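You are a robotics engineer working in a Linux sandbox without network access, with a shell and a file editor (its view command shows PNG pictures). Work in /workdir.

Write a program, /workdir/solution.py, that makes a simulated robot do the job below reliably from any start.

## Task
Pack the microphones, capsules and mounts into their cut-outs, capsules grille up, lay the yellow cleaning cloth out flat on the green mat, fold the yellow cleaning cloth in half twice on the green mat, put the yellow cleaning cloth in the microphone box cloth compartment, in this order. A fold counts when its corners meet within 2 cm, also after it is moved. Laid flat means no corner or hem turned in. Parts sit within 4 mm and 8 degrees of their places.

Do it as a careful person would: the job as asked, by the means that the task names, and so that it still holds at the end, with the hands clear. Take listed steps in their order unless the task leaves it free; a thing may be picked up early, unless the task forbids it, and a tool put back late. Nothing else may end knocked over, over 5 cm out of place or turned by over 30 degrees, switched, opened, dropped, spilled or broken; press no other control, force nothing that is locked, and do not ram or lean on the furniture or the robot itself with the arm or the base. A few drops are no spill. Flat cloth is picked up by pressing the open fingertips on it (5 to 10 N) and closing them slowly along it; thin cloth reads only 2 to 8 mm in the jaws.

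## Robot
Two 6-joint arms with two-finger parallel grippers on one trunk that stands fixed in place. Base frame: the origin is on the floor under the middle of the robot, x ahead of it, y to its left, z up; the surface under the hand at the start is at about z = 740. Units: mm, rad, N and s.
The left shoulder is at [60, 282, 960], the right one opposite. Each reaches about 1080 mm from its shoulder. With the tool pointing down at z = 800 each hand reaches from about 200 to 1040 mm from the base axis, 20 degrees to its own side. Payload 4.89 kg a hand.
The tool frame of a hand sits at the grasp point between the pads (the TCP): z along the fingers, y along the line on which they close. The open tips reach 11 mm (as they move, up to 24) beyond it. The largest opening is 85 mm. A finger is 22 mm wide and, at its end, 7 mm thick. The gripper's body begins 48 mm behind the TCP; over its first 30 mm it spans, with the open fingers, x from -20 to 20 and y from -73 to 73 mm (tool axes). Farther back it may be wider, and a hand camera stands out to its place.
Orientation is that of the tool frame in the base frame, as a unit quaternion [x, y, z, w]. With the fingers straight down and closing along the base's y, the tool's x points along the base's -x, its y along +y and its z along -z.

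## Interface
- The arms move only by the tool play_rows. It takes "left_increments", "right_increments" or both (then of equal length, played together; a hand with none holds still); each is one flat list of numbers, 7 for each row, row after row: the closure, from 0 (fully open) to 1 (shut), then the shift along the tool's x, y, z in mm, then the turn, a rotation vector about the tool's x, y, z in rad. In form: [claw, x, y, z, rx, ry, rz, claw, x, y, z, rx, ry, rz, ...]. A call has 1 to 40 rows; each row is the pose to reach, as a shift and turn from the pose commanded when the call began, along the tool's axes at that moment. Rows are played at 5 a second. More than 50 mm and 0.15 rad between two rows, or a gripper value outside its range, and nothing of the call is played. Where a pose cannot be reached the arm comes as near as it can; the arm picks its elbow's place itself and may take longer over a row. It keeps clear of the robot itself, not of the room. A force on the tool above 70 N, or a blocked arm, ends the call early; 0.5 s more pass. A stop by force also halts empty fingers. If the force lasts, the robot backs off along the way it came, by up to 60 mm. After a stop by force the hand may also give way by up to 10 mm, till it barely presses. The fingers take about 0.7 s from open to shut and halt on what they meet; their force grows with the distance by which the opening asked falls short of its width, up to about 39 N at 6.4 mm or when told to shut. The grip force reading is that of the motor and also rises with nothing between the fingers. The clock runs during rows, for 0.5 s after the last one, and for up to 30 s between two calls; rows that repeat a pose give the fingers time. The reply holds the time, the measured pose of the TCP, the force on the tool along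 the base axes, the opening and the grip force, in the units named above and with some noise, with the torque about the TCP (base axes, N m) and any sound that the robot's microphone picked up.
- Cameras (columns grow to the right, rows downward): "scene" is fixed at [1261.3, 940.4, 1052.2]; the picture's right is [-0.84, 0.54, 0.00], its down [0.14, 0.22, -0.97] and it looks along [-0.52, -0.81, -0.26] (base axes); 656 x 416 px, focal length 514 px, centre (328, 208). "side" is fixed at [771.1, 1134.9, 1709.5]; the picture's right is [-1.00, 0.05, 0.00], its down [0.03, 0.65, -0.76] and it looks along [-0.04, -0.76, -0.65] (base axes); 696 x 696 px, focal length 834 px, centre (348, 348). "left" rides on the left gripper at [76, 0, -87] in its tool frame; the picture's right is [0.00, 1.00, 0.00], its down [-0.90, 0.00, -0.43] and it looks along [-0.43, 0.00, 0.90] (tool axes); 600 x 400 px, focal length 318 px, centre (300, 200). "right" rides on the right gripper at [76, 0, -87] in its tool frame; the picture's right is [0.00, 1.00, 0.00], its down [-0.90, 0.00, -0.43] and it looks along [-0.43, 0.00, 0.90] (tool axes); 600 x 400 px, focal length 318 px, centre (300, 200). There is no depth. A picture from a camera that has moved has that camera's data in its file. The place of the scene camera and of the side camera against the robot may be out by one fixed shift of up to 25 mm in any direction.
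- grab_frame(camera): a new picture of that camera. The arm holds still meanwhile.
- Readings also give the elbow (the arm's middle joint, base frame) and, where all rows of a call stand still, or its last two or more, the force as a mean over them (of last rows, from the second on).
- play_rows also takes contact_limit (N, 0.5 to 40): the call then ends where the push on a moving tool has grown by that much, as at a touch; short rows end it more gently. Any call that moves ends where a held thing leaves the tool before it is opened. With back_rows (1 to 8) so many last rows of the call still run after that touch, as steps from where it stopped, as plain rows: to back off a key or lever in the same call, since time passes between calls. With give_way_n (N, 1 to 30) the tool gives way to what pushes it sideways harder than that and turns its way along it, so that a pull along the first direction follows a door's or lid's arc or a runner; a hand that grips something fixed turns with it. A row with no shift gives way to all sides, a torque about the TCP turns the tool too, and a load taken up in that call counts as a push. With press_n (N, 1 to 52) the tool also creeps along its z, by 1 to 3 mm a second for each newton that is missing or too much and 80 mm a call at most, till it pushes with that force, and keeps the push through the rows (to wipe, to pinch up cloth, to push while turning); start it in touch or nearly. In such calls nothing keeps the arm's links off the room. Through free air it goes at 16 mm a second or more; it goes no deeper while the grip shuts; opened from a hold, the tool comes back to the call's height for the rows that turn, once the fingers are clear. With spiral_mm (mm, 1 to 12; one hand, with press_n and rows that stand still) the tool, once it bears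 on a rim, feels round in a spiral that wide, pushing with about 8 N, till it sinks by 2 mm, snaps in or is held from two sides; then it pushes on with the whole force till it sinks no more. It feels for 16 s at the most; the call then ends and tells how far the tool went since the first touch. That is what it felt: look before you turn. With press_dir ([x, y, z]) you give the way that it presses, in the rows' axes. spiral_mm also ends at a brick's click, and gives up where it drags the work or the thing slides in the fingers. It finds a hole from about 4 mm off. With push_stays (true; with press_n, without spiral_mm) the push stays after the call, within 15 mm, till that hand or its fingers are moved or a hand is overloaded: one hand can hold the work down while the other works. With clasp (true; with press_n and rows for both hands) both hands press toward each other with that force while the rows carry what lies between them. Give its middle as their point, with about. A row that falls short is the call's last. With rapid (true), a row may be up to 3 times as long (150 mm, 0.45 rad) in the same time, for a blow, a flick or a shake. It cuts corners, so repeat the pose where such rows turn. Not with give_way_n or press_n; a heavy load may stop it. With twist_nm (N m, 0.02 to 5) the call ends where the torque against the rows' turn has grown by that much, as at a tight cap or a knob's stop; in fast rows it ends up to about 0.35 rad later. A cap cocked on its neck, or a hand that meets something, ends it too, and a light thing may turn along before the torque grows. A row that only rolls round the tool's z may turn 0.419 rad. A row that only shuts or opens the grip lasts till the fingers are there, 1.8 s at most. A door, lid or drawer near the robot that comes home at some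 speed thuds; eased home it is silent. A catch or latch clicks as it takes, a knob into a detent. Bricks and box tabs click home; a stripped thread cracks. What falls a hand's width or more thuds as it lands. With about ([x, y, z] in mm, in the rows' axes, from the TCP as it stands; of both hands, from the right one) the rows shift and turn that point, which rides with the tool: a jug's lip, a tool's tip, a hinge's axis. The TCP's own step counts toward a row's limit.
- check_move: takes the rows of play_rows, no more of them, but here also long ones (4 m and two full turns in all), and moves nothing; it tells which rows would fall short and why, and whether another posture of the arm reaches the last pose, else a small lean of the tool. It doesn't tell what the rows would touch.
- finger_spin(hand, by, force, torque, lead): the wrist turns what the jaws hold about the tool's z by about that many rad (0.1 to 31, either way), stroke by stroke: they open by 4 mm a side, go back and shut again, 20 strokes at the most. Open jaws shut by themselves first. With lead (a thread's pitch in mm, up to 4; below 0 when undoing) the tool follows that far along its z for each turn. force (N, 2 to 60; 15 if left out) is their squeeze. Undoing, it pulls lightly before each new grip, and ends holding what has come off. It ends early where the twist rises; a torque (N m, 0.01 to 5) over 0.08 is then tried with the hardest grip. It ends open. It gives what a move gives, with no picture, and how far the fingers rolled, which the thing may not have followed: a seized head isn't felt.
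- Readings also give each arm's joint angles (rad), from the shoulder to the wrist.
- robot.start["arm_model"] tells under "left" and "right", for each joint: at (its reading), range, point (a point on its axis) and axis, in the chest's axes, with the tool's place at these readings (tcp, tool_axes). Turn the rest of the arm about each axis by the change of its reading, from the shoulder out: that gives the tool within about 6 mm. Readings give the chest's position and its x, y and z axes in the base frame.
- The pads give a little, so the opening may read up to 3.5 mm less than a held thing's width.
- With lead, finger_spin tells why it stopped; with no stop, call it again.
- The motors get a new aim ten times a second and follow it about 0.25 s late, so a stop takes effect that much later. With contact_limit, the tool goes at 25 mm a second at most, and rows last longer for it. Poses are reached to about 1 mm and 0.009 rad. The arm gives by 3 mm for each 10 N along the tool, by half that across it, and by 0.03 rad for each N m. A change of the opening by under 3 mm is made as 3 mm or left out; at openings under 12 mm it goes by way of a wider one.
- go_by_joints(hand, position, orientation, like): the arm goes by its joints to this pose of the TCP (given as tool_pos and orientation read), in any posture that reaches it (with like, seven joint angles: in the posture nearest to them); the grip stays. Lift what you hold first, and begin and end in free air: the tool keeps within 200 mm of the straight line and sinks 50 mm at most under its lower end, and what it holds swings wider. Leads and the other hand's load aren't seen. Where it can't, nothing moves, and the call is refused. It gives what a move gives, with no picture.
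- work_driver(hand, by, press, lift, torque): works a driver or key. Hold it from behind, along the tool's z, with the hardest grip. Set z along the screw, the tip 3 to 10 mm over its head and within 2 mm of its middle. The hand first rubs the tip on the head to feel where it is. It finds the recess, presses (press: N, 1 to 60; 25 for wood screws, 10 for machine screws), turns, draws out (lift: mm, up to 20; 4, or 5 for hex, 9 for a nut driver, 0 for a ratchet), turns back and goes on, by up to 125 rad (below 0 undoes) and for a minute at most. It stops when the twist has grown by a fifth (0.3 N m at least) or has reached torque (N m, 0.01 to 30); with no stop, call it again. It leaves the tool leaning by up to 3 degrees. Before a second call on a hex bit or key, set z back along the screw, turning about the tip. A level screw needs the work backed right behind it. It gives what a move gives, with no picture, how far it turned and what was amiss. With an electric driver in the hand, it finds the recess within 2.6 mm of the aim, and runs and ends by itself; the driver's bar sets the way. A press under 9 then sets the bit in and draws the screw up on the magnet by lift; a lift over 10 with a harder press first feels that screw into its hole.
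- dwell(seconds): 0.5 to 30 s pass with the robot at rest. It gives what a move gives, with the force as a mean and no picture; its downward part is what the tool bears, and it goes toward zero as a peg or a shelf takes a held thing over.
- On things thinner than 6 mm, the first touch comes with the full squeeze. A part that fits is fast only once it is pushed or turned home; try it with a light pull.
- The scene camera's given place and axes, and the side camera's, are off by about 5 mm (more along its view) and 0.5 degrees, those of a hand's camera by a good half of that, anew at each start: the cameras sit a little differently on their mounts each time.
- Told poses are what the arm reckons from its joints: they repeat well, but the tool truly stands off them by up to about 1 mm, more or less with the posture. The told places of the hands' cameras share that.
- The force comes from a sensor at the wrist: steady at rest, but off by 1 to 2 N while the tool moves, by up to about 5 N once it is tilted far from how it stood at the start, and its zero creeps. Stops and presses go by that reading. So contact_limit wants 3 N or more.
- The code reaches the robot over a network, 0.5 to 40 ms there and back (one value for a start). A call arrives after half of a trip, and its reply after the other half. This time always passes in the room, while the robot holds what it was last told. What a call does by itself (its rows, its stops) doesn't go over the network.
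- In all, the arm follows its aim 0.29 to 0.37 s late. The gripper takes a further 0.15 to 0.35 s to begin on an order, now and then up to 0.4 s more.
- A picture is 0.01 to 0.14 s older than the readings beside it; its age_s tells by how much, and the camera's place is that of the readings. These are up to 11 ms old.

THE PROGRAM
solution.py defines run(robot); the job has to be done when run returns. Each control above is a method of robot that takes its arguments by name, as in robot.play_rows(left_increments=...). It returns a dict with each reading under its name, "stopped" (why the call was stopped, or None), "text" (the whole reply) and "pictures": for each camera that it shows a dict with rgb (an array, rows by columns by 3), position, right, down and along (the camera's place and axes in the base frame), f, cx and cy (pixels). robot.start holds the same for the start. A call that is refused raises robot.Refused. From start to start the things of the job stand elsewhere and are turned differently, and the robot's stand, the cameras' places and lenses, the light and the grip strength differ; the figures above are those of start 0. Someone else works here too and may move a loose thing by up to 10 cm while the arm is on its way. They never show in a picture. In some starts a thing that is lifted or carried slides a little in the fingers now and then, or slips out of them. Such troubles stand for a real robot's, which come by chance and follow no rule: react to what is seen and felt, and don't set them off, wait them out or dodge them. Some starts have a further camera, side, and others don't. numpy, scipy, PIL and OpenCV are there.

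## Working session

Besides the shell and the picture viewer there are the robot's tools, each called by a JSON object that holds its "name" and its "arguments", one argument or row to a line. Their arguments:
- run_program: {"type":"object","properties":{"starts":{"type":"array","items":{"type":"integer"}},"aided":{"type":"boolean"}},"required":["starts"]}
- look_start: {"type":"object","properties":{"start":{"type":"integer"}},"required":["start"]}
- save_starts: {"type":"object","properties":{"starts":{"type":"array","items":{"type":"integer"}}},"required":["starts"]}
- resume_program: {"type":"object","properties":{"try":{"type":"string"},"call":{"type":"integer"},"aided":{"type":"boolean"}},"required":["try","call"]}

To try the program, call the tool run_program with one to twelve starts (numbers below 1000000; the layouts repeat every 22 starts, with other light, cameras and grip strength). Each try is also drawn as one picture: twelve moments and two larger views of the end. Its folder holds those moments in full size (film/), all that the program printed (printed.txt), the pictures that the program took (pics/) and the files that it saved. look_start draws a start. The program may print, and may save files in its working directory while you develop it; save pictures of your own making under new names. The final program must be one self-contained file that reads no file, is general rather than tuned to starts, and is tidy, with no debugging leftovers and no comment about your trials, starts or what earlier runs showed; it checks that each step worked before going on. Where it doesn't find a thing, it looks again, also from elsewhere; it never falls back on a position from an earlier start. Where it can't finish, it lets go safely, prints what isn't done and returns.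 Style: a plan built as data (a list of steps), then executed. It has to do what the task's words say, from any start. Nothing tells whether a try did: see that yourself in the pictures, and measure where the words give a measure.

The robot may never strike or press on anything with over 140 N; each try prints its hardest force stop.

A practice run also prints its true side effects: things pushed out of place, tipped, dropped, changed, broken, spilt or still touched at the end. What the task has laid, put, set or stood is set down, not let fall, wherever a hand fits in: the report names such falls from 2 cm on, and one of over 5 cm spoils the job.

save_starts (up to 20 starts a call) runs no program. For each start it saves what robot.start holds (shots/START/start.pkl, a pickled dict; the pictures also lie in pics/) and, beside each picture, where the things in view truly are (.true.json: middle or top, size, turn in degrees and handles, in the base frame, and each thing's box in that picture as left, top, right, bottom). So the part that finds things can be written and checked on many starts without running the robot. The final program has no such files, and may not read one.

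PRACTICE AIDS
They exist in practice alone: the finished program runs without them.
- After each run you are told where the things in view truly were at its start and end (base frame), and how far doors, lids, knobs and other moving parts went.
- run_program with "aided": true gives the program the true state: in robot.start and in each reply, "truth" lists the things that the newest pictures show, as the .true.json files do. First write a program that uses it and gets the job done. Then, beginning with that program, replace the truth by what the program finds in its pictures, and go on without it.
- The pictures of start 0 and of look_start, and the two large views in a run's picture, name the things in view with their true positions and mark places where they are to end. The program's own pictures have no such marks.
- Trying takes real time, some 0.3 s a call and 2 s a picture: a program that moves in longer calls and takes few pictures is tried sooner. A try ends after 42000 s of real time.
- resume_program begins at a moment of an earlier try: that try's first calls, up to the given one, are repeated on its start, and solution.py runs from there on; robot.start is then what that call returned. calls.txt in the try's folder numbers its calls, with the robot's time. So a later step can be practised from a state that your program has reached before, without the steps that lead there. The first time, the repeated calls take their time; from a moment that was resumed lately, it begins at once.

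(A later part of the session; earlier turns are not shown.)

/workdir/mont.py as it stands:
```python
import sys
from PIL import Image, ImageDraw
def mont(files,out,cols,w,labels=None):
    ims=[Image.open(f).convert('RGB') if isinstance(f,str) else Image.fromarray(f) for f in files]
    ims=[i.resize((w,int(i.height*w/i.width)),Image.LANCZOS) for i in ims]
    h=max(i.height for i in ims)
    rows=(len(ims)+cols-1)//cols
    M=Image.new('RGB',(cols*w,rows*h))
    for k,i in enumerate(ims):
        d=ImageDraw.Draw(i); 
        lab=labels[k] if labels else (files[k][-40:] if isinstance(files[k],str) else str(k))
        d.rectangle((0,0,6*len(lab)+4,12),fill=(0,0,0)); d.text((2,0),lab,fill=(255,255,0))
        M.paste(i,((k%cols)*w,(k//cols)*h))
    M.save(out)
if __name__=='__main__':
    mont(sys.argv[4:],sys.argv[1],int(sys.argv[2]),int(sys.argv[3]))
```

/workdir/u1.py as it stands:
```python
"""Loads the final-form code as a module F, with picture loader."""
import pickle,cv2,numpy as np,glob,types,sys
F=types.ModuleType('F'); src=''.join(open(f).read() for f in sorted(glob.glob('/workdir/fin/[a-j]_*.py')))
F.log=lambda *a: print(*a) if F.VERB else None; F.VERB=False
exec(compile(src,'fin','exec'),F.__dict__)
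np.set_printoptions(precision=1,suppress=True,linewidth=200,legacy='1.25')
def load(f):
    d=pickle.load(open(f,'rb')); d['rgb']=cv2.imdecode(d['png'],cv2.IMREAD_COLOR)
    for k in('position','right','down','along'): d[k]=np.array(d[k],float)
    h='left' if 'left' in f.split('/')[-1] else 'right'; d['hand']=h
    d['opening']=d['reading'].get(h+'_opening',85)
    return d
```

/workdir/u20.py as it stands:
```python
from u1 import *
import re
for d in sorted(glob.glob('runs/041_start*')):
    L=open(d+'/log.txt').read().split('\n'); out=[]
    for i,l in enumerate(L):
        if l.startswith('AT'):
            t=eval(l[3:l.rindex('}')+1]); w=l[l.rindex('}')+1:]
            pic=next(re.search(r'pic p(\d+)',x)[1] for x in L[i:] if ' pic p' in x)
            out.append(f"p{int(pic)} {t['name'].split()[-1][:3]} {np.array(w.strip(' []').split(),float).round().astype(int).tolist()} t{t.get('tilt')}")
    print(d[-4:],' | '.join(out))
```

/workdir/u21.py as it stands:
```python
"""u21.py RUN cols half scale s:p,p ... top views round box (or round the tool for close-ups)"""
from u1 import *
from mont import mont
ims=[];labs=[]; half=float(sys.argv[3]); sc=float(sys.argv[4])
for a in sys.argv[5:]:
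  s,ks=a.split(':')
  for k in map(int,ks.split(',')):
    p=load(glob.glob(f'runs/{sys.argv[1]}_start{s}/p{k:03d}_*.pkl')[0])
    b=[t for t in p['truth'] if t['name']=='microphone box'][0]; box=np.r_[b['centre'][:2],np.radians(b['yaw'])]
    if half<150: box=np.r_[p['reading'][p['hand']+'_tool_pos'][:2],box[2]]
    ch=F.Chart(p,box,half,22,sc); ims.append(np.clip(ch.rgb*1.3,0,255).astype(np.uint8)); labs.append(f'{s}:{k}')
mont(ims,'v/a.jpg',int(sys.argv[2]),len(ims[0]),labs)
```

```bash
cd /workdir && cat fin/d_cloth.py fin/g_hands.py
```

```text
# ---------------------------------------------------------------- the mat and the cloth

MAT_HALF = (185.0, 200.0)         # the mat's x points away from the robot, its y to the left
SIDE = 292.0                      # of the square cloth


def find_mat(picture, around):
    """Pose of the mat and the share of its edge that the picture confirms."""
    def pattern(x, y):
        beyond = np.maximum(abs(x) - MAT_HALF[0], abs(y) - MAT_HALF[1])
        return [(beyond < 0) - 3.0 * ((beyond > 0) & (beyond < 30)), -3.0 * (beyond < 0)]

    pose = match(picture, around, 250, 0.0, ("green", "wood"), pattern, 0.2)
    if pose is None:
        return None, 0.0
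    outline = np.array(rectangle((0, 0), MAT_HALF, 10, 20, (0, 0), "red"))
    fits = [fit_outline([picture], outline, pose + [0, 0, yaw], (12, 6, 3))[:2] for yaw in (0, np.pi / 2)]
    pose, share = max(fits, key=lambda fit: fit[1])
    return pose + [0, 0, np.pi * (heading(pose[2]) @ at(pose, 0) < 0)], share


def find_front_edge(picture, mat):
    """The mat's x at which the table ends before it, or None."""
    x, y = np.meshgrid(-MAT_HALF[0] - 5 - np.arange(150.0), np.arange(-MAT_HALF[1], MAT_HALF[1], 3.0))
    pixels = project(picture, placed(mat, np.dstack([x, y, 0 * x])))
    rgb = sample(picture["rgb"].astype(np.float32), pixels)
    rows = (in_sight(picture, pixels) & (rgb[..., 1] - rgb[..., 2] < 0.19 * rgb.sum(2)))[:, :60].all(1)
    if rows.sum() < 15:
        return None
    profile = np.median(rgb[rows], axis=0)
    change = np.linalg.norm(profile[4:] - profile[:-4], axis=1)
    first = np.argmax(change > 0.5 * change.max())
    return x[0, 2 + first + change[first:first + 6].argmax()] if change.max() > 30 else None


def yellow_area(picture, around, half=450.0, height=1.0):
    """The outline of the largest yellow area as points 1 mm apart, and whether all of it is in sight."""
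    chart = Chart(picture, np.r_[around[:2], 0.0], half, height, half / 450.0)
    found = blobs(ndimage.binary_opening(chart.shows("yellow"), iterations=2), 1500)
    ground = chart.shows("green", "wood")
    if not found or not ground.any():
        return None, False
    red, green, blue = np.moveaxis(chart.hue, 2, 0)
    pale = chart.seen & (green - blue > np.median((green - blue)[ground]) + 0.05) & (red - green < 0.8 * (green - blue))
    yellow = np.any(found, axis=0)
    mask = blobs(ndimage.binary_closing(pale & ndimage.binary_dilation(yellow, iterations=40), iterations=2) | yellow, 1)[0]
    contour = max(cv2.findContours(mask.astype(np.uint8), cv2.RETR_EXTERNAL, cv2.CHAIN_APPROX_NONE)[0], key=len)
    points = chart.point(ndimage.gaussian_filter1d(contour[::-1, 0].astype(float), 1.0, axis=0, mode="wrap"))
    way = np.r_[0, np.cumsum(np.linalg.norm(np.diff(points, axis=0), axis=1))]
    points = np.stack([np.interp(np.arange(way[-1]), way, axis) for axis in points.T], 1)
    return points, not (mask & ~ndimage.binary_erosion(chart.seen, iterations=3)).any()


def bare_table(picture, mat, box):
    """A chart round the mat, and its cells on which nothing but the box stands."""
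    chart = Chart(picture, mat, 760.0, 0.0, 2.0)
    wood, light, warmth = chart.shows("wood"), chart.rgb.sum(2), cv2.blur(chart.hue[..., 0] - chart.hue[..., 2], (3, 3))
    beside = wood & (clearance(chart.points, box, BOX_HALF) < 100)
    bare = wood & (light > 0.5 * np.median(light[beside])) & (warmth > 0.7 * np.median(warmth[beside]))
    bare |= clearance(chart.points, mat, MAT_HALF) < 8
    solid = placed(box, [(x * BOX_HALF[0], y * BOX_HALF[1], z) for x in (-1, 1) for y in (-1, 1) for z in (0, RIM + 8)])
    hull = cv2.convexHull(chart.cell(on_level(picture, project(picture, solid), TABLE)).round().astype(np.int32))
    hidden = cv2.fillConvexPoly(np.zeros(bare.shape, np.uint8), hull, 1)
    return chart, bare & ~chart.shows("yellow") | ndimage.binary_dilation(hidden, iterations=4)


Corner = namedtuple("Corner", "point out angle gap hems lengths")


def straight_run(points):
    """A point on, the direction of and the length of the straight line with which these points begin."""
    best = None
    for count in range(20, len(points), 4):
        part = points[5:count]
        middle = part.mean(0)
        along = np.linalg.svd(part - middle, full_matrices=False)[2][0]
        if best and abs((part - middle) @ np.cross(UP, along)).max() > 1.5 + 0.012 * count:
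            break
        if count <= 40:
            line = middle, along * np.sign(along @ (part[-1] - part[0]))
        best = (*line, float(count))
    return best


def corners_of(outline):
    """The outline's tips; `gap` tells by how much a tip falls short of the point where its two sides meet."""
    before, after = np.roll(outline, 16, 0) - outline, np.roll(outline, -16, 0) - outline
    bend = np.pi - np.arctan2(np.cross(after, before)[:, 2], (after * before).sum(1)) % (2 * np.pi)
    corners = []
    for index in np.flatnonzero((bend > 0.6) & (bend == ndimage.maximum_filter1d(bend, 25, mode="wrap"))):
        ahead = np.roll(outline, -index, 0)
        (first, one, long_one), (second, other, long_other) = (straight_run(way[:330]) for way in (ahead, ahead[::-1]))
        meet = first + one * np.cross(second - first, other)[2] / max(np.cross(one, other)[2], 0.2)
        out = unit(np.cross(other - one, UP)) * -1.0
        gap = (meet - ahead[0]) @ out
        point = meet if np.linalg.norm(meet - ahead[0]) < 5 else ahead[0]
        corners.append(Corner(point, out, np.arccos(np.clip(one @ other, -1, 1)), gap, (one, other), (long_one, long_other)))
    return corners


def edge_point(path, distance, sense):
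    """The first point of the outline, walked in this sense, that lies so far from its beginning, as a tip that is no corner."""
    index = int(np.argmax(np.linalg.norm(path - path[0], axis=1) > distance))
    along = sense * unit(path[(index + 15) % len(path)] - path[index - 15])
    return Corner(path[index], np.cross(along, UP), np.pi, 0.0, (along, -along), (0.0, 0.0))


def trueness(corner):
    """From 0 to 1: how much the tip looks like a corner of the cloth itself."""
    square = np.exp(-((corner.angle - np.pi / 2) / 0.3) ** 2)
    sharp = np.exp(-(max(corner.gap - 2.0, 0.0) / 3.0) ** 2)
    return square * sharp * np.sqrt(np.minimum(corner.lengths, 80).sum() / 160)


def area_of(outline):
    return abs(np.cross(outline - outline[0], np.roll(outline, 1, 0) - outline[0])[:, 2].sum()) / 2


def quadrangle(outline, mat):
    """Corners where the sides of an open or folded cloth meet: near right, far right, far left and near left."""
    flat = within(mat, outline)[:, :2]
    rough = cv2.boxPoints(cv2.minAreaRect(np.float32(flat)))
    rough = rough[np.argsort([angle_of(point - rough.mean(0)) for point in rough])]
    lines = []
    for start, end in zip(np.roll(rough, 1, 0), rough):
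        length = np.linalg.norm(end - start)
        along, off = ((flat - start) @ axis for axis in (unit(end - start), unit(end - start)[::-1] * [-1, 1]))
        near = flat[(abs(along - length / 2) < length / 2 - 15) & (abs(off) < 45)]
        dx, dy, x, y = cv2.fitLine(np.float32(near if len(near) > 10 else [start, end]), cv2.DIST_HUBER, 1.5, 0.01, 0.01).ravel()
        lines.append(np.cross([x, y, 1.0], [x + dx, y + dy, 1.0]))
    meets = np.cross(lines, np.roll(lines, -1, 0))
    points = placed(mat, np.c_[meets[:, :2] / meets[:, 2:], np.zeros(4)])
    corners = []
    for point, *others in zip(points, np.roll(points, -1, 0), np.roll(points, 1, 0)):
        hems = [unit(other - point) for other in others]
        out = -unit(hems[0] + hems[1])
        corners.append(Corner(point, out, np.arccos(hems[0] @ hems[1]), -((outline - point) @ out).max(),
                              hems, [np.linalg.norm(other - point) for other in others]))
    return corners


# ---------------------------------------------------------------- pinching and carrying the cloth

LAYER = 2.0                       # the cloth's thickness
RIGHT_HEM = -180.0                # the mat's y at which the cloth's right side is to lie
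GATHERED = 8.0                    # the opening down to which the fingers close under a press
FIRM = 12.0                       # the least grip force of fingers that are truly shut

Hold = namedtuple("Hold", "spot line width cost", defaults=[0.0])       # a pinch; its closing line points to the outer finger
Grip = namedtuple("Grip", "hold tip axes twist last_axes")


def shortening(opening):
    """By how much the open fingers are shorter than the shut ones."""
    return 56.7 - np.sqrt(57.0 ** 2 - (opening / 2 - 6.0) ** 2)


def edge_drop(axes, opening=0.0):
    """How far the lowest edge of the fingers lies under the point between their tips."""
    return 11 * abs(axes[2, 0]) + (7 + opening / 2) * abs(axes[2, 1]) - shortening(opening)


def tilted(axes, toward, angle):
    """The axes with the hand's body tipped toward this direction."""
    return turn(np.cross(UP, toward) * angle) @ axes


def descent(end, way, length, run_up):
    """Points along which a hanging cloth is drawn down, so that its lower edge is swept back and it lies without slack."""
    return [end - way * back + UP * up for back, up in ((length + run_up, length + 12), (length - 25, length - 38), (30, 24), (0, 0))]


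def arcs(starts, goals, twist):
    """For each hand (point, turn made) on the way to its goal, while the pair turns about its middle."""
    first, last = (np.mean(list(points.values()), 0) for points in (starts, goals))
    shares = np.linspace(0.0, 1.0, 2 + int(abs(twist) / 0.3) * (len(starts) - 1))[:-1]
    return {hand: [((1 - share) * (first + turn(UP * share * twist) @ (starts[hand] - first))
                    + share * (last + turn(UP * (share - 1) * twist) @ (goals[hand] - last)), turn(UP * share * twist))
                   for share in shares] for hand in starts}


class ClothHands:
    """Pinches the cloth, carries it and lets it go, with one hand or both."""

    def __init__(self, scene):
        self.scene, self.rig, self.arms = scene, scene.rig, scene.arms

    def mat_axis(self, quarters=0):
        return heading(self.scene.mat[2] + quarters * np.pi / 2)

    def front(self):
        """The mat's x at which the cloth's near side is to lie."""
        return next((x for x in np.arange(-166, -110, 8.0)
                     if self.arms["left"].reaches(self.scene.on_mat(x + 38, 60), tool_down(0), 40)), -110.0)

    def may_pinch(self, spot):
        box = self.scene.box
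        return (clearance(spot, box, BOX_HALF) > 30 and within(self.scene.mat, spot)[0] > self.scene.edge + 24
                or clearance(spot, compartment_of(box), COMPARTMENT_HALF) < -40)

    def run_up(self, ends, way, length):
        """The longest run-up for a descent that the hands can reach."""
        for run_up in (75, 60, 45, 35, 25):
            starts = {hand: descent(end, way, length, run_up)[0] + 15 * heading(self.arms[hand].bearing(end)) for hand, end in ends.items()}
            if all(self.arms[hand].reaches(start, self.arms[hand].stretched(start, tool_down(0.0))) for hand, start in starts.items()):
                return run_up
        return 15

    def options(self, hand, holds, twist, swing, course, dodges):
        """The ways in which this hand can take the cloth and bring it along, as (cost, grip, poses)."""
        arm = self.arms[hand]
        for hold, side, dodge in itertools.product(holds, (np.pi / 2, -np.pi / 2), dodges):
            yaw, spot = hold.line + side, at(hold.spot, TABLE + level_at(self.scene.box, hold.spot))
            lean = arm.upright(spot, yaw, dodge)
            if lean is None or not self.may_pinch(spot):
                continue
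            axes = tool_down(yaw, lean)
            last_axes = tool_down(yaw + twist, arm.upright(course[-1], yaw + twist, dodge, 0.36) or dodge)
            tip = spot + heading(yaw) * np.clip(60 * lean, -8, 8) + UP * edge_drop(axes, hold.width)
            carried = [(point, made @ axes) for point, made in swing] + [(point, last_axes) for point in course]
            poses = [(tip, axes, hold.width), (tip - heading(hold.line) * hold.width / 2, axes, 0.0)]
            poses += [(point, arm.stretched(point, attitude), 0.0) for point, attitude in carried]
            rolls = np.array([arm.posture(*pose[:2])[1] for pose in poses])
            if all(arm.reaches(*pose[:2]) for pose in poses[:1] + poses[2:]) and (len(dodges) == 1 or abs(np.diff(rolls)).max() < 2.0):
                cost = hold.cost + 1.5 * abs(lean) + np.hypot(*poses[-1][1][2, :2]) + 0.05 * abs(rolls).max() + 0.2 * np.ptp(rolls)
                yield cost, Grip(hold, tip, axes, twist, last_axes), poses

    def plan(self, holds, twist, courses):
        """The best grips out of each hand's holds with which the cloth can be turned so far and follow the courses; or None."""
        swings = arcs({hand: own[0].spot + UP * 90 for hand, own in holds.items()}, {hand: own[0] for hand, own in courses.items()}, twist)
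        dodges = (0.0,) if len(holds) == 1 else (0.0, 0.15, -0.15, 0.3, -0.3, 0.45, -0.45)
        options = [list(self.options(hand, own, twist, swings[hand], courses[hand], dodges)) for hand, own in holds.items()]
        for choice in sorted(itertools.product(*options), key=lambda choice: sum(option[0] for option in choice)):
            grips, poses = ({hand: option[index] for hand, option in zip(holds, choice)} for index in (1, 2))
            if len(holds) == 1 or (self.rig.gap({hand: own[:2] for hand, own in poses.items()}) > 4 and self.rig.gap(poses) > 4
                                   and self.rig.gap(self.rig.rows(self.approach(grips, 1), 45.0)) > 4):
                return grips
        return None

    def approach(self, grips, layers):
        """The ways of the open fingertips to just over the cloth."""
        ways = {}
        for hand, grip in grips.items():
            now, tip = self.arms[hand].tip, grip.tip + UP * (LAYER * layers + 1)
            ways[hand] = [(tip + UP * rise, grip.axes, grip.hold.width) for rise in (70, 28, 9, 0)]
            ways[hand] = ways[hand][2:] if np.linalg.norm(now - tip) < 25 else [(at(now, max(now[2], TABLE + 60)),)] + ways[hand]
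        return ways

    def holds(self, hand, least=0.25):
        return self.arms[hand].opening == 0 and self.rig.read(hand, "opening") > least and self.rig.read(hand, "grip_force") > 1.5

    def shut(self, hands):
        """Shuts the fingers in a move of its own; those that halt without force are eased and shut again."""
        for attempt in range(3):
            if attempt:
                self.rig.move(**{hand: [(None, None, max(GATHERED, self.rig.read(hand, "opening") + 4))] for hand in hands})
            self.rig.move(**{hand: [(None, None, 0.0)] for hand in hands})
            hands = [hand for hand in hands if self.rig.read(hand, "grip_force") < FIRM]
            if not hands:
                return

    def pinch(self, grips, layers=1, slide=1.0, least=0.25):
        """Presses the open fingertips on the cloth and shuts them; with `slide` the inner finger keeps its place."""
        rig, missing = self.rig, grips
        for attempt in range(3):
            if rig.move(**self.approach(missing, layers)):
                break
            rows = {}
            for hand, (hold, _, axes, *_) in missing.items():
                out = axes[:, 1] * np.sign(axes[:, 1] @ heading(hold.line))
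                closing = list(np.linspace(hold.width, GATHERED, 6)) + [GATHERED]
                rows[hand] = [(self.arms[hand].tip - slide * out * (hold.width - opening) / 2, axes, opening)
                              for opening in [hold.width] * 4 + closing]
            rig.play(rows, press_n=8 + attempt)
            self.shut(missing)
            rig.move(step=8, hold=1, **{hand: [(self.arms[hand].tip + UP * 14,)] for hand in missing})
            log("PINCH", attempt, layers, {hand: (rig.read(hand, "opening"), rig.read(hand, "grip_force"), round(57 * np.hypot(*grips[hand].axes[2, :2]))) for hand in missing})
            for hand in missing:
                self.arms[hand].sync(rig.reply)
            missing = {hand: grip._replace(hold=grip.hold._replace(width=grip.hold.width + 4),
                                           tip=grip.tip - 4 * slide * heading(grip.hold.line))
                       for hand, grip in missing.items() if not self.holds(hand, least)}
            if not missing:
                return True
            rig.move(**{hand: [(None, None, 36.0)] for hand in missing})
        self.set_down()
        return False

    def low(self, hand, point, axes, opening=0.0):
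        """The pose in which the lowest edge of the fingers is as high as this point."""
        axes = self.arms[hand].stretched(point, axes)
        return point + UP * edge_drop(axes, opening), axes, opening

    def raised(self, hand):
        tip = self.arms[hand].tip
        return (at(tip, max(tip[2], TABLE + 100)),)

    def follow(self, ways, step):
        """Moves the pinched cloth along the ways; if it is lost, sets down what is left."""
        stopped = self.rig.move(step=step, hold=1, **ways)
        if stopped or not all(map(self.holds, ways)):
            log("LOST", stopped, [self.rig.read(hand, "opening") for hand in ways])
            self.set_down()
            return False
        return True

    def hoist(self, grips, goals, height, step):
        """Lifts the cloth straight up to this height and swings it to the goals."""
        twist = next(iter(grips.values())).twist
        swings = arcs({hand: at(self.arms[hand].tip, TABLE + height) for hand in grips}, goals, twist)
        return self.follow({hand: [(point, made @ grip.axes) for point, made in swings[hand]] + [(goals[hand], grip.last_axes)]
                            for hand, grip in grips.items()}, step)

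    def carry(self, grips, courses, step):
        return self.follow({hand: [self.low(hand, point, grips[hand].last_axes) for point in course]
                            for hand, course in courses.items()}, step)

    def sweep(self, grips, ends, length):
        """Lets go, and brushes the pinched ridge down and outward with the inner finger."""
        ways = {}
        for hand, grip in grips.items():
            out = heading(grip.hold.line + grip.twist)
            ways[hand] = [self.low(hand, ends[hand] + out * share * length, grip.last_axes, 16.0)
                          for share in (0, 0, 0, 0, 0.15, 0.3, 0.5, 0.75, 1)]
            ways[hand] += [(ways[hand][-1][0] + UP * rise,) for rise in (10, 35, 75)]
        if self.rig.move(**ways):
            self.set_down()

    def unpinch(self, grips):
        """Opens under a light press, the inner finger at rest, so that the outer one draws the pinched ridge flat."""
        rows = {}
        for hand, grip in grips.items():
            arm, out, wide = self.arms[hand], heading(grip.hold.line + grip.twist), grip.hold.width + 24
            rows[hand] = [(arm.tip + out * opening / 2 + UP * (edge_drop(arm.axes, opening) - edge_drop(arm.axes)), arm.axes, opening)
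                          for opening in [0, 0, 0, 6, 12, 12, *np.arange(18, wide, 6), wide, wide]]
        self.rig.play(rows, press_n=4)
        self.rig.move(step=20, **{hand: [(self.arms[hand].tip + UP * 10,), (self.arms[hand].tip + UP * 70,)] for hand in grips})

    def set_down(self):
        """Lets go and lifts the hands clear; a cloth that hangs from them is first drawn down on the mat."""
        scene, rig = self.scene, self.rig
        depths = {hand: within(scene.mat, arm.tip)[0] - scene.edge for hand, arm in self.arms.items() if self.holds(hand)}
        holder = next((hand for hand, depth in depths.items() if depth < 44 or self.arms[hand].tip[2] > TABLE + 60), None)
        if holder and min(depths.values()) < 150:
            inward = (150 - min(depths.values())) * self.mat_axis()
            rig.move(step=25, **{hand: [self.raised(hand), (self.raised(hand)[0] + inward,)] for hand in HANDS})
        free = [hand for hand in HANDS if hand != holder]
        rig.move(**{hand: [(None, None, max(self.arms[hand].opening, 30.0))] for hand in free})
        rig.move(**{hand: [self.raised(hand)] for hand in free})
        if holder:
            arm, end = self.arms[holder], scene.on_mat(self.front() + 60, RIGHT_HEM + 45, LAYER + 4)
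            scene.travel(holder, at(arm.tip, TABLE + 380), arm.axes, 0.0)
            if rig.move(step=35, **{holder: [self.low(holder, point, arm.axes) for point in descent(end, -self.mat_axis(), 280, 20)]}):
                rig.move(step=5, options={"contact_limit": 5}, **{holder: [(at(arm.tip, TABLE + 30),)]})
            rig.move(**{holder: [(None, None, 30.0)]})
            rig.move(**{holder: [self.raised(holder)]})
            scene.cloth = scene.on_mat(0, -120)
```

```bash
cd /workdir && cat fin/h_flatten.py fin/i_fold.py
```

```text
# ---------------------------------------------------------------- laying the cloth flat

PINCH_WIDTH = 32.0
MOST_SPREADS = 60                 # over the whole job


def holds_at(corner, wish):
    """Pinches with both fingertips on this tip of the outline; best is a closing line turned by `wish` from its middle."""
    half, holds = np.clip(corner.angle / 2, 0.55, 0.95), []
    normals = np.array([heading(angle_of(corner.out) + sign * (np.pi / 2 - half)) for sign in (1, -1)])
    for swing in np.radians([-45, -22, 0, 22, 45]):
        line = angle_of(corner.out) + swing
        insets = (PINCH_WIDTH / 2 + 7) * abs(normals @ heading(line)) + 11 * abs(normals @ heading(line + np.pi / 2)) + 3
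        spot = corner.point[:2] - np.linalg.solve(normals[:, :2], insets)
        holds.append(Hold(at(spot, TABLE), line, PINCH_WIDTH, 0.6 * abs(swing - wish)))
    return sorted(holds, key=lambda hold: hold.cost)


def inset(corner, hold, twist):
    """From the tip to the finger that stays, when both are turned so far."""
    return turn(UP * twist) @ at(hold.spot - hold.width / 2 * heading(hold.line) - corner.point, 0)


class Flattener(ClothHands):
    """Hangs the cloth from two corners and draws it down on the mat, again and again till it lies flat."""

    def __init__(self, scene):
        super().__init__(scene)
        self.random = np.random.default_rng(0)
        self.areas = []           # the share of the cloth that lay open, before each move
        self.laid = []            # where the held tips were let go, and how sure it was that they are corners
        self.trail = None         # the way in which the cloth trailed behind the hands
        self.turned = True        # whether the last move turned the cloth
        self.combed = False       # whether it drew the cloth over the table's edge
        self.accepted = None      # the number of moves after which it last lay flat

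    def flatten(self):
        while len(self.areas) < MOST_SPREADS:
            outline = self.scene.see_cloth()
            if self.lies_flat(outline) and self.accepted != len(self.areas):
                self.laid, self.trail, self.accepted = [], None, len(self.areas)
                return
            self.areas.append(area_of(outline) / SIDE ** 2)
            moves = self.finishing_moves(outline) + self.opening_moves(outline)
            self.laid, self.trail = [], None
            if not any(move() for _, move in sorted(moves, key=lambda entry: -entry[0])[:40]):
                self.fetch(outline)
        raise Halt("the cloth does not come to lie flat")

    def lies_flat(self, outline):
        """Whether the outline is the full square with all its corners, on the mat and placed for folding."""
        if area_of(outline) < 0.99 * SIDE ** 2:
            return False
        square = quadrangle(outline, self.scene.mat)
        points = within(self.scene.mat, [corner.point for corner in square])[:, :2]
        blunt = np.interp(len(self.areas), (18, 36), (9.5, 12.0))
        return (all(SIDE - 9 < corner.lengths[0] < SIDE + 20 and abs(corner.angle - np.pi / 2) < 0.09 and corner.gap < blunt for corner in square)
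                and (abs(points) < np.add(MAT_HALF, 8)).all() and points[:2, 1].mean() < RIGHT_HEM + 25)

    def finishing_moves(self, outline):
        """For a cloth that is nearly open: spreads by one of its sides that comb out the worse corners, as (worth, move)."""
        if self.areas[-1] < 0.75:
            return []
        square = quadrangle(outline, self.scene.mat)
        flaws = [max(corner.gap - 8, 0) for corner in square]
        if self.areas[-1] < 0.85 and max(flaws) > 20:
            return []
        near_right, far_right, far_left, near_left = (
            corner._replace(point=corner.point - max(corner.gap - 5, 0) * corner.out) for corner in square)
        again = self.turned and flaws[0] > flaws[2] + 0.3 * flaws[1]
        back = self.combed and flaws[1] > 10 and flaws[0] + flaws[3] < 3
        sides = [(7 + 4 * again, far_left, far_right, 1), (9, far_right, near_right, 1),
                 (6 + 6 * back, near_left, near_right, -1), (5, near_right, far_right, -1)]
        return [(worth, partial(self.spread, left, right, sense)) for worth, left, right, sense in sides
                if abs(np.linalg.norm(left.point - right.point) - SIDE) < 70]

    def sureness(self, corner, outline):
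        """From 0 to 1: how sure it is that this tip is a corner: by its looks, now or when it was taken, or as it hung lowest."""
        signs = [trueness(corner)] + [0.7 * was for point, was in self.laid if np.linalg.norm((point - corner.point)[:2]) < 30]
        if self.trail is not None and corner.angle < 2.6:
            signs.append(0.45 * np.exp(-(((outline - corner.point) @ self.trail).max() / 50) ** 2))
        return max(signs)

    def opening_moves(self, outline):
        """Draws by one tip and spreads by two, as (worth, move); worth most are sure corners with a straight hem between them."""
        corners, moves = corners_of(outline), []
        stuck = len(self.areas) % 4 == 0 and max(self.areas[-4:]) < 0.6
        for corner in corners:
            sure = self.sureness(corner, outline)
            moves.append((sure - 0.3 + 2 * stuck + 0.2 * self.random.random(), partial(self.draw, corner)))
            ahead = np.roll(outline, -np.linalg.norm(outline - corner.point, axis=1).argmin(), 0)
            for sense, path in ((-1, ahead[::-1]), (1, ahead)):
                for other in corners * (sense < 0) + [edge_point(path, 200.0, sense)]:
                    chord = other.point - corner.point
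                    edge = path[:np.linalg.norm(path - other.point, axis=1).argmin() + 1]
                    length, inward = np.linalg.norm(chord), sense * np.cross(UP, unit(chord))
                    if not 130 < length < SIDE + 20 or np.mean((outline - corner.point) @ inward > 0) < 0.6:
                        continue
                    straight = np.exp(-(abs((edge - corner.point) @ inward).max() / 14) ** 2)
                    again = sum(np.linalg.norm((point - tip.point)[:2]) < 50 for point, _ in self.laid for tip in (corner, other)) > 1
                    worth = (sure + self.sureness(other, outline) + 0.3 * length / SIDE - 1.5 * again + 0.2 * self.random.random()
                             + 0.4 * straight * (length / SIDE + (length > SIDE - 30)))
                    first, second = (corner, other)[::sense]
                    moves += [(worth, partial(self.spread, first, second, -1)), (worth + 0.05, partial(self.spread, second, first, 1))]
        return moves

    def fetch(self, outline):
        """Takes the cloth wherever a hand can, and draws it down on the mat."""
        inner = np.float32(outline[::4, :2])
        spots = [at(spot, TABLE) for spot in itertools.product(*map(np.arange, inner.min(0), inner.max(0), (12, 12)))
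                 if cv2.pointPolygonTest(inner, tuple(map(float, spot)), True) > 16]
        for hand, arm in self.arms.items():
            for spot in sorted(spots, key=lambda spot: np.linalg.norm(spot - arm.base) + 40 * self.random.random()):
                over = {hand: [spot + UP * 120]}
                grips = self.plan({hand: [Hold(spot, arm.bearing(spot) + np.pi / 2, 44.0)]}, 0.0, over)
                if grips:
                    log("FETCH", hand, within(self.scene.mat, spot)[:2])
                    if self.pinch(grips, 2, 0.0) and self.carry(grips, over, 25.0):
                        self.set_down()
                    return
        raise Halt("the cloth is out of reach")

    def draw(self, corner):
        """Draws the cloth out by this tip to the mat's right side, where both hands reach it; False if it can't be taken."""
        scene = self.scene
        goal, way = scene.on_mat(self.front() + 230, RIGHT_HEM - 12, LAYER + 1), heading(scene.mat[2] - 1.25)
        along = at(goal - corner.point, 0)
        dragged = np.linalg.norm(along) > 80 and unit(along) @ corner.out > 0.2 and unit(along) @ way > 0.4
        holds, twist = holds_at(corner, 0.0), wrap(angle_of(way) - angle_of(corner.out))

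        def courses(hold):
            end = goal + inset(corner, hold, twist)
            if dragged:
                return {"left": [hold.spot + 0.25 * (end - hold.spot) + UP * 45, end - way * 30 + UP * 24, end]}
            return {"left": [at((hold.spot + scene.on_mat(-60, 0)) / 2, TABLE + 390)] + descent(end, way, 340, 25)}

        grips = self.plan({"left": holds}, twist, courses(holds[0]))
        if grips is None:
            return False
        log("DRAW", within(scene.mat, corner.point)[:2].round().tolist(), round(trueness(corner), 2), dragged)
        if self.pinch(grips) and self.carry(grips, courses(grips["left"].hold), 35.0):
            self.unpinch(grips)
            scene.cloth, self.laid, self.trail = (goal + scene.on_mat(-60, 150)) / 2, [(goal, trueness(corner))], -way
        self.turned, self.combed = True, False
        return True

    def spread(self, left, right, sense):
        """Hangs the cloth from these two tips, stretches it and draws it down flat; False if the hands can't take them.

        With sense -1 it is drawn toward the robot, with +1 away from it, over the table's edge, which combs it out.
        """
        scene, corners = self.scene, {"left": left, "right": right}
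        way, aside, front = sense * self.mat_axis(), self.mat_axis(1), self.front()
        twist = wrap(angle_of(aside) - angle_of(left.point - right.point))

        def courses(holds, span):
            insets = {hand: inset(corners[hand], holds[hand], twist) for hand in HANDS}
            back = {hand: np.clip(-way @ insets[hand], 10, 45) for hand in HANDS}
            y = RIGHT_HEM + np.clip(aside @ insets["right"], 25, 45)
            ends = {hand: scene.on_mat(front + SIDE / 2 + sense * (SIDE / 2 - back[hand]), y + span * (hand == "left"), LAYER + 1)
                    for hand in HANDS}
            length = SIDE - np.mean(list(back.values()))
            if sense > 0 and front < scene.edge + 64:
                edge = front + length - scene.edge + 6
                combing = [(edge - 120, length + 65), (edge + 40, length + 45), (edge + 40, 150), (edge - 25, 40), (30, 24), (0, 0)]
                return {hand: [end - way * short + UP * up for short, up in combing] for hand, end in ends.items()}
            run_up = self.run_up(ends, way, length)
            return {hand: [end - way * 200 + UP * (length + 65)] + descent(end, way, length, run_up) for hand, end in ends.items()}

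        holds = {"left": holds_at(left, sense * np.pi / 4), "right": holds_at(right, -sense * np.pi / 4)}
        span = np.clip(np.linalg.norm(left.point - right.point) - 90, 120, SIDE - 105)
        grips = self.plan(holds, twist, courses({hand: own[0] for hand, own in holds.items()}, span))
        if grips is None:
            return False
        log("SPREAD", sense, round(np.degrees(twist)), [(within(scene.mat, c.point)[:2].round().tolist(), round(trueness(c), 2), round(np.degrees(wrap(grips[h].hold.line - angle_of(c.out))))) for h, c in corners.items()])
        holds = {hand: grip.hold for hand, grip in grips.items()}
        self.turned, self.combed = abs(twist) > 0.6, sense > 0
        if not (self.pinch(grips) and self.hoist(grips, {hand: own[0] for hand, own in courses(holds, span).items()}, 100.0, 35.0)):
            return True
        self.rig.move(step=4, options={"contact_limit": 3}, left=[(courses(holds, SIDE - 45)["left"][0],)])
        for arm in self.arms.values():
            arm.sync(self.rig.reply)
        taut = courses(holds, aside @ (self.arms["left"].tip - self.arms["right"].tip) - 4)
        log("WIDTH", round(aside @ (self.arms["left"].tip - self.arms["right"].tip)), [self.rig.read(hand, "opening") for hand in HANDS])
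        if not all(map(self.holds, HANDS)):
            self.set_down()
        elif self.carry(grips, {hand: own[1:] for hand, own in taut.items()}, 30.0):
            self.unpinch(grips)
            self.laid = [(taut[hand][-1] - inset(corners[hand], holds[hand], twist), trueness(corners[hand])) for hand in HANDS]
            scene.cloth, self.trail = scene.on_mat(front + SIDE / 2, RIGHT_HEM + SIDE / 2), -way
        return True


# ---------------------------------------------------------------- folding and stowing

RIDGE, TWO_LAYERS, FOUR_LAYERS = 1.2, 1.2, 2.15       # the least openings of fingers that hold these
HALF = 148.5                      # the width of the halved cloth, with its rounded crease
CREASE = -189.0                   # the mat's y at which the first crease is to lie
SCOOP = -0.85                     # the hands' tilt at the table's edge

# A point of the fingertips' course. The hand's body is tipped by `tilt` toward `line`, the direction of the closing line.
Station = namedtuple("Station", "point line tilt opening", defaults=[0.0])


def length_of(corners):
    near_right, far_right, far_left, near_left = corners
    return np.linalg.norm(far_right + far_left - near_right - near_left) / 2


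def on_toe(toe, axes, opening):
    """The pose of a tilted hand in which the pad of its lower finger ends at this point."""
    return toe + axes[:, 1] * np.sign(axes[2, 1]) * opening / 2 + axes[:, 2] * shortening(opening), axes, opening


class Folder(ClothHands):
    """Folds the cloth and stows it.

    A pinch from above takes the top layer alone. So it serves for the first fold only;
    after that the cloth is slid a little over the table's edge and taken there by its faces.
    """

    corners = None            # of the folded cloth as it was last seen, near right first

    def look(self, oblong):
        square = quadrangle(self.scene.see_cloth(*((360.0, 3.0, np.pi / 2) if oblong else (300.0, 5.0))), self.scene.mat)
        self.corners = np.array([corner.point for corner in square])
        return square

    def check_fold(self, length):
        """Looks whether the folded cloth has this length, and its width and full corners."""
        square = self.look(length > HALF)
        excess = np.array([corner.lengths[0] for corner in square]) - [length, HALF, length, HALF]
        log("MEASURED", excess, [round(corner.gap, 1) for corner in square])
        if excess.max() > 9 or excess.min() < -12 or max(corner.gap for corner in square) > 12:
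            raise Halt("the cloth's sides and corners do not meet as they should")

    def fold_once(self):
        """Pinches up the middle line, so that both halves hang down together, and draws them down on their side."""
        scene, way = self.scene, self.mat_axis(-1)
        corners = [corner.point for corner in quadrangle(scene.last_outline, scene.mat)]
        right, left = (corners[0] + corners[1]) / 2, (corners[2] + corners[3]) / 2
        middle = scene.on_mat(max(self.front() + 140, -20), CREASE + 15, 2 * LAYER + 0.7)
        along, length = unit(left - right), length_of(corners) / 2 - 20
        line = angle_of(along) + np.pi / 2
        twist, inward = wrap(angle_of(way) - line), {"left": -along, "right": along}
        spots = {"left": left - along * 17, "right": right + along * 17}

        def courses(tips):
            ends = {hand: middle + turn(UP * twist) @ at(tip - (left + right) / 2 - 1.5 * inward[hand], 0) for hand, tip in tips.items()}
            return {hand: descent(end, way, length, self.run_up(ends, way, length)) for hand, end in ends.items()}

        grips = self.plan({hand: [Hold(spot, line, 40.0)] for hand, spot in spots.items()}, twist, courses(spots))
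        if grips is None:
            raise Halt("the hands can't reach the line of the fold")
        ways = courses({hand: grip.tip for hand, grip in grips.items()})
        tops = {hand: course[0] + UP * 15 for hand, course in ways.items()}
        if not (self.pinch(grips, 1, 0.0, RIDGE) and self.hoist(grips, tops, tops["left"][2] - TABLE, 28.0) and self.carry(grips, ways, 25.0)):
            raise Halt("the hands lost the cloth")
        self.sweep(grips, {hand: course[-1] for hand, course in ways.items()}, 36.0)
        scene.cloth = middle - 60 * way
        self.check_fold(2 * HALF)

    def poses_along(self, courses):
        """For each hand the poses at its stations, all with one lean, which is as small as its reach allows; or None."""
        options = {hand: [] for hand in courses}
        for (hand, course), side, lean in itertools.product(courses.items(), (1, -1), np.arange(-0.6, 0.71, 0.05)):
            arm = self.arms[hand]
            poses = [(point, tilted(tool_down(line + side * np.pi / 2, side * lean), heading(line), tilt), opening)
                     for point, line, tilt, opening in course]
            rolls = np.array([arm.posture(*pose[:2])[1] for pose in poses])
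            if all(arm.reaches(*pose[:2], 3.0) for pose in poses) and abs(np.diff(rolls)).max() < 2.0:
                if room_at_box(self.scene.box, np.concatenate([arm.body(*pose) for pose in poses])) > 0:
                    options[hand].append((lean ** 2 + 0.01 * abs(rolls).max(), poses))
        for choice in sorted(itertools.product(*options.values()), key=lambda choice: sum(cost for cost, _ in choice)):
            poses = {hand: option[1] for hand, option in zip(options, choice)}
            if self.rig.gap(poses) > 4:
                log("POSES", [round(cost ** 0.5, 2) for cost, _ in choice])
                return poses
        return None

    def slide_to_edge(self, length, overhang):
        """Presses the open fingertips on the cloth of this length and slides it till it juts so far over the table's edge."""
        scene, rig = self.scene, self.rig
        goal = scene.on_mat(scene.edge - overhang + length, CREASE + HALF / 2)
        for attempt in range(5):
            near_right, far_right, far_left, near_left = self.corners
            if abs(np.linalg.norm(far_left - far_right) - HALF) > 14 or not -overhang < length_of(self.corners) - length < 10:
                break
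            far, axis = (far_right + far_left) / 2, unit(far_right + far_left - near_right - near_left)
            twist = wrap(scene.mat[2] - angle_of(axis))
            log("SLIDE", (within(scene.mat, far) - within(scene.mat, goal))[:2], round(np.degrees(twist), 1))
            if (abs(within(scene.mat, far) - within(scene.mat, goal))[:2] < [4 + attempt, 6 + attempt]).all() and abs(twist) < 0.05:
                return
            offsets = {hand: corner - far - axis * (length - overhang - 42) + np.cross(UP, axis) * inset
                       for hand, corner, inset in (("left", far_left, -20), ("right", far_right, 20))}
            shifts = {hand: goal + turn(UP * twist) @ offset - far - offset for hand, offset in offsets.items()}
            poses = self.poses_along({hand: [Station(far + offset + share * shifts[hand] + UP * rise, scene.mat[2], 0.0, 40.0)
                                             for share, rise in ((0, 80), (0, 12), (1, 12))] for hand, offset in offsets.items()})
            if poses is None:
                raise Halt("the hands can't reach the folded cloth")
            must(rig.move(**{hand: [self.raised(hand), over] + [self.low(hand, at(spot, TABLE + rise), axes, 40.0) for rise in (25, 12, 4, 4)]
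                             for hand, (over, (spot, axes, _), _) in poses.items()}))
            shares = [0] * 7 + list(np.linspace(0, 1, 3 + int(max(map(np.linalg.norm, shifts.values())) / 14))) + [1, 1]
            rig.play({hand: [(arm.tip + share * shifts[hand], arm.axes, 40.0) for share in shares] for hand, arm in self.arms.items()}, press_n=6)
            rig.move(step=15, **{hand: [(arm.tip + UP * 10,), (arm.tip + UP * 70,)] for hand, arm in self.arms.items()})
            scene.cloth = goal - self.mat_axis() * length / 2
            self.look(length > 1.5 * HALF)
        raise Halt("the cloth does not slide to the table's edge as it is")

    def scoop(self, y):
        """The stations at which a hand comes down before the table's edge, reaches under the jutting cloth and holds it."""
        scene = self.scene
        return [Station(scene.on_mat(scene.edge + x, y, z), scene.mat[2], SCOOP, opening)
                for x, z, opening in ((-20, 85, 70.0), (-20, -15, 70.0), (22, -15, 70.0), (-6, 4, 0.0))]

    def take_at_edge(self, poses, least):
        """Raises the jutting cloth on the lower fingers and shuts the upper ones on it; lets go again unless both hold all its layers."""
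        rig, ahead = self.rig, self.mat_axis()

        def ways(*steps):
            return {hand: [on_toe(own[3][0] + ahead * (x - 11 * abs(own[3][1][:, 0] @ ahead)) + UP * z, own[3][1], opening)
                           for x, z, opening in steps] for hand, own in poses.items()}

        must(rig.move(**{hand: [self.raised(hand)] + way for hand, way in ways((-40, 60, 70.0), (-40, -40, 70.0)).items()}))
        rising = [(0, -34, 70.0), (-8, -22, 62.0), (-8, -8, 48.0)] + [(0, 0, opening) for opening in (36, 28, 20, 13, GATHERED)]
        if not (rig.move(step=12, hold=1, **ways((0, -40, 70.0))) or rig.move(step=8, **ways(*rising))):
            self.shut(HANDS)
            log("EDGE", [(rig.read(hand, "opening"), rig.read(hand, "grip_force")) for hand in HANDS])
            if all(self.holds(hand, least) for hand in HANDS):
                return True
        rig.move(step=12, **ways((0, 0, 36.0), (-4, -30, 70.0), (-40, -40, 70.0), (-40, 60, 70.0)))
        return False

    def lay_down(self, poses, way, opening):
        """Brings the held end along the poses to where it is to lie, opens the upper fingers and draws the hands off it."""
        if not self.follow(poses, 23.0):
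            raise Halt("the hands lost the cloth")
        ways = {}
        for hand, arm in self.arms.items():
            tip = on_toe(arm.tip + UP, arm.axes, opening)[0]
            ways[hand] = [(tip, None, opening)] + [(tip + way * out + UP * rise,) for out, rise in ((20, 4), (30, 22), (30, 60))]
        self.rig.move(step=10, **ways)

    def fold_again(self):
        """Takes the halved cloth by its near end and brings that over to its far end."""
        scene, corners = self.scene, self.corners
        lengths = {"left": np.linalg.norm(corners[2] - corners[3]), "right": np.linalg.norm(corners[1] - corners[0])}
        for overhang in (25.0, 31.0, 28.0):
            self.slide_to_edge(length_of(corners), overhang)
            near_right, far_right, far_left, near_left = within(scene.mat, self.corners)
            sides = {"left": (near_left[1] - 12, far_left - [0, 12, 0]), "right": (near_right[1] + 12, far_right + [0, 12, 0])}
            poses = next(filter(None, (self.poses_along({hand: self.flip(*side, lengths[hand], tilt) for hand, side in sides.items()})
                                       for tilt in (0.5, 0.42, 0.35, 0.2))), None)
            if poses is None:
                raise Halt("the hands can't reach under the cloth")
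            if self.take_at_edge(poses, TWO_LAYERS):
                self.lay_down({hand: own[4:-2] + [self.low(hand, at(own[-2][0], TABLE + 5.5), own[-2][1])] for hand, own in poses.items()},
                              self.mat_axis(), 16.0)
                scene.cloth = self.corners[1:3].mean(0) - self.mat_axis() * HALF / 2
                return self.check_fold(HALF)
            self.look(True)
        raise Halt("the hands do not get both layers")

    def flip(self, y, far, length, tilt):
        """The stations that bring the near end of a side of this length, taken at this y, to its far end; the last is for letting go."""
        scene, start = self.scene, self.scene.edge - 5.5
        end = 2 * far[0] - length - start + 1
        hinge, radius = (start + end) / 2 + 6, (end - start) / 2 - 8
        arc = [(hinge - radius * np.cos(angle), radius * np.sin(angle), angle / np.pi, leaning)
               for angle, leaning in ((0.39, -0.6), (1.03, -0.3), (1.57, 0.0), (2.1, tilt / 2), (2.65, tilt))]
        return self.scoop(y) + [Station(scene.on_mat(x, y + share * (far[1] - y), z), scene.mat[2], leaning)
                                for x, z, share, leaning in arc + [(end, 14, 1.0, tilt), (end + 24, 36, 1.0, tilt)]]

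    def stow(self):
        """Takes the folded cloth by its second crease, lets it hang and draws it into the compartment."""
        scene, length = self.scene, length_of(self.corners)
        for overhang in (28.0, 33.0, 25.0):
            self.slide_to_edge(length, overhang)
            scene.inspect()
            ways = [heading(scene.box[2] + quarter * np.pi / 2) for quarter in range(4)]
            costs = [abs(wrap(angle_of(way) - scene.mat[2] - np.pi - 0.7)) + more for way, more in zip(ways, (0.0, 0.9, 0.0, 0.6))]
            plans = ((ways[index], self.poses_along(self.into_box(ways[index], tilt)))
                     for tilts in ((0.52, 0.42), (0.3, 0.62)) for index in np.argsort(costs) for tilt in tilts)
            way, poses = next((plan for plan in plans if plan[1]), (None, None))
            if poses is None:
                raise Halt("the hands can't bring the cloth to the box")
            log("STOW", round(np.degrees(wrap(angle_of(way) - scene.mat[2] - np.pi))), round(np.degrees(angle_of(way) - scene.box[2])) % 360, round(poses["left"][-1][1][2, 1], 2))
            if self.take_at_edge(poses, FOUR_LAYERS):
                scene.cloth = at(compartment_of(scene.box), TABLE)
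                self.lay_down({hand: own[4:-1] for hand, own in poses.items()}, way, 36.0)
                return self.check_stowed()
            self.look(False)
        raise Halt("the hands do not get all layers")

    def into_box(self, way, tilt):
        """For each hand the stations from the table's edge into the compartment, leading this way; the last is for letting go."""
        scene, ahead, corners = self.scene, self.scene.mat[2], within(self.scene.mat, self.corners)
        length, twist = corners[1:3, 0].mean() - scene.edge + 3, wrap(angle_of(way) - ahead - np.pi)
        y, half = (corners[3, 1] + corners[0, 1]) / 2, (corners[3, 1] - corners[0, 1]) / 2 - 12
        end = placed(scene.box, [0, COMPARTMENT + 6, FLOOR + 14]) + way * (length - HALF / 2 - 4)
        above, *down = descent(end, way, length, 85)
        swing = np.linspace(scene.on_mat(scene.edge + 100, y, length + 25), above + UP * 25, 5)
        middle = [Station(scene.on_mat(scene.edge + 20, y, 50), ahead, -0.6)]
        middle += [Station(point, ahead + share * twist, -tilt) for point, share in zip(swing, np.linspace(0, 1, 5))]
        middle += [Station(point, ahead + twist, -tilt) for point in down]
        middle += [Station(end + way * 14 + UP * 14, ahead + twist, -tilt, 36.0)]
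        return {hand: self.scoop(y + side * half) + [station._replace(point=station.point + side * half * heading(station.line + np.pi / 2))
                                                     for station in middle] for hand, side in zip(HANDS, (1, -1))}

    def check_stowed(self):
        """Looks whether the cloth lies within the compartment and is still as small as it was folded."""
        for attempt in range(3):
            picture = self.scene.inspect(attempt)
            compartment = compartment_of(self.scene.box)
            outline, whole = yellow_area(picture, compartment, height=FLOOR + 6)
            if outline is not None and whole:
                size = cv2.minAreaRect(np.float32(outline[:, :2]))[1]
                log("STOWED", np.array(size), round(clearance(outline, compartment, COMPARTMENT_HALF).max(), 1), round(area_of(outline) / HALF ** 2, 2))
                if clearance(outline, compartment, COMPARTMENT_HALF).max() < 4 and HALF - 25 < min(size) and max(size) < HALF + 13:
                    return
        raise Halt("the cloth does not lie folded in its compartment")
```

```bash
cd /workdir && python3 u20.py; time OMP_NUM_THREADS=1 python3 u22.py 041 2>&1 | cut -c1-200 | tail -90
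```

```text
2223 p10 mic [-24, 100, 19] t90 | p13 cap [45, -82, 28] t88 | p16 mou [99, -79, 26] t79 | p21 mic [-36, 22, 18] t90
2225 p10 mic [-41, -78, 24] t85 | p13 cap [106, 4, 18] t90 | p16 mou [79, -67, 34] t0 | p21 mic [-27, 9, 19] t90
2226 p10 mic [-37, -14, 19] t90 | p13 cap [38, -64, 32] t0 | p16 mou [75, 18, 20] t121 | p21 mic [-41, 9, 30] t101
2228 p10 mic [-27, 59, 18] t90 | p13 cap [-11, -81, 22] t180 | p17 cap [85, -1, 19] t90 | p21 mic [-64, -114, 28] t90
2230 p10 mic [-26, 60, 18] t90 | p13 cap [66, 8, 22] t0 | p16 mou [57, -59, 40] t19 | p19 cap [62, -58, 32] t0
2231 p10 mic [-34, -14, 33] t104 | p13 cap [78, 58, 22] t0 | p16 mou [37, -74, 34] t0 | p19 cap [90, -66, 24] t119 | p22 mou [60, -98, 34] t0 | p25 mic [-39, -86, 29] t90
2233 p10 mic [-25, 59, 19] t90 | p13 cap [50, -59, 32] t0 | p16 mou [68, 8, 24] t90 | p20 mou [14, -56, 34] t0 | p23 mic [-38, -71, 28] t90
2235 p10 mic [-37, -23, 34] t106 | p13 cap [78, -20, 19] t90 | p16 mou [0, 0, 18] t90 | p19 cap [23, -22, 19] t90 | p22 mou [86, -124, 34] t0
2238 p10 mic [-62, -120, 29] t90 | p13 cap [23, -124, 28] t90 | p16 mou [-54, -2, 24] t0 | p19 cap [56, -82, 32] t0 | p22 mou [34, -77, 34] t0 | p25 mic [-35, 15, 19] t90
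2239 p10 mic [-45, -80, 18] t90 | p13 cap [88, 16, 19] t90 | p16 mou [40, -16, 24] t0 | p19 cap [78, 73, 22] t0 | p22 mou [10, -61, 40] t22 | p25 mic [-17, 27, 19] t90
2223:8 MISS mou [-55, 6, 24] t0
2223:11 MISS cap [79, 114, 22] t0
2223:12 MISS cap [45, -82, 28] t88
2223:13c MISS cap [45, -82, 28] t88
2223:15 MISS mou [99, -79, 26] t79
2223:16c MISS mou [99, -78, 26] t79
2223:17 WRONG mou [100, -79, 26] t79 d8
2223:18 MISS mou [100, -79, 26] t79
2225:8 MISS mou [-56, 9, 24] t0
2225:9 MISS mou [-53, -26, 24] t0
2225:10c MISS mic [-41, -79, 24] t85
2225:11 MISS cap [77, 118, 22] t0
2225:12 MISS cap [106, 4, 18] t90
2225:13c MISS cap [106, 3, 18] t90
2225:14 OK mic [-41, -78, 24] t85 d6
2225:15 MISS mou [79, -67, 34] t0
2226:8 MISS mou [-56, 8, 24] t0
2226:9 MISS mic [-37, -13, 19] t90; FALSE mou [20.0, -10.0] 
2226:11 MISS cap [76, 116, 22] t0
2226:13c FALSE mou [23.0, -23.0] 
2226:15 MISS mou [75, 18, 20] t121
2226:16c MISS mou [75, 18, 20] t121
2226:20 MISS mic [-41, 9, 30] t101; MISS mou [-65, 17, 24] t0; MISS mic [-38, -24, 18] t90
2226:21c MISS mic [-40, 8, 30] t101
2228:11 MISS mou [30, -6, 24] t0
2228:12 MISS cap [-11, -81, 22] t180
2228:13c MISS cap [-10, -80, 22] t180
2228:16 MISS cap [85, -1, 19] t90
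2228:17c MISS cap [85, -1, 19] t90
2228:21c MISS mic [60, 107, 28] t90; FALSE mou [100.0, 67.0] 
2230:8 MISS mou [-56, 8, 24] t0
2230:9 MISS mou [-56, -25, 24] t0
2230:11 MISS cap [76, 115, 22] t0
2230:15 OK mou [57, -59, 40] t19 d7
2230:17 OK mou [57, -60, 40] t19 d6
2230:18 MISS mou [45, -72, 34] t0
2230:19c MISS cap [63, -58, 32] t0
2231:8 MISS mou [-56, 8, 24] t0
2231:10c MISS mic [-34, -14, 33] t104
2231:12 MISS mou [-62, 7, 24] t0; MISS cap [64, -5, 19] t90
2231:18 MISS cap [90, -66, 24] t119; OK mou [46, -78, 30] t31 d6
2231:19c MISS cap [89, -67, 24] t119
2231:20 MISS cap [89, -66, 24] t119
2231:23 OK mou [45, -78, 30] t31 d7
2233:11 MISS mic [2, 140, 19] t90; MISS cap [78, 115, 22] t0
2233:15 WRONG mou [67, 8, 24] t90 d15
2233:16c MISS mou [68, 8, 24] t90
2233:17 MISS mou [67, 8, 24] t90
2233:22 OK mic [-38, -71, 28] t90 d7; MISS mou [5, -80, 30] t29
2233:23c OK mic [-38, -71, 28] t90 d8
2235:8 MISS mou [30, 8, 24] t0
2235:9 OK mic [-37, -23, 34] t106 d6
2235:10c OK mic [-37, -23, 34] t106 d15
2235:12 MISS cap [78, -20, 19] t90
2235:13c MISS cap [78, -20, 19] t90
2235:15 WRONG mou [0, 0, 18] t90 d9; OK mic [-39, -18, 33] t105 d6
2235:16c WRONG mou [0, 0, 18] t90 d20
2235:17 WRONG mou [0, 1, 18] t90 d3
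2235:18 MISS cap [108, -11, 18] t90; MISS cap [23, -22, 19] t90; FALSE mou [12.0, -18.0] 
2235:19c MISS cap [22, -22, 19] t90
2235:21 OK mou [86, -124, 34] t0 d6
2235:23 MISS mou [0, 1, 18] t90
2238:11 MISS mic [-63, -121, 29] t90
2238:12 MISS cap [23, -123, 28] t90
2238:13c MISS cap [23, -124, 28] t90
2239:12 MISS cap [89, 16, 19] t90
2239:13c MISS cap [89, 16, 19] t90
2239:21 MISS mou [10, -61, 40] t22
Counter({'n': 696, 'MISS': 171, 'OK': 20, 'WRONG': 12, 'FALSE': 6})
real	0m35.170s
user	1m7.468s
sys	0m1.662s
```

```bash
cd /workdir && python3 u21.py 041 6 50 0.4 2223:13,16 2225:13 2226:16 2228:13,17 2231:19 2233:16 2235:13,16,19 2238:13 2239:13,22 2230:16,19 2231:10 2225:10
```

```text
(no output)
```

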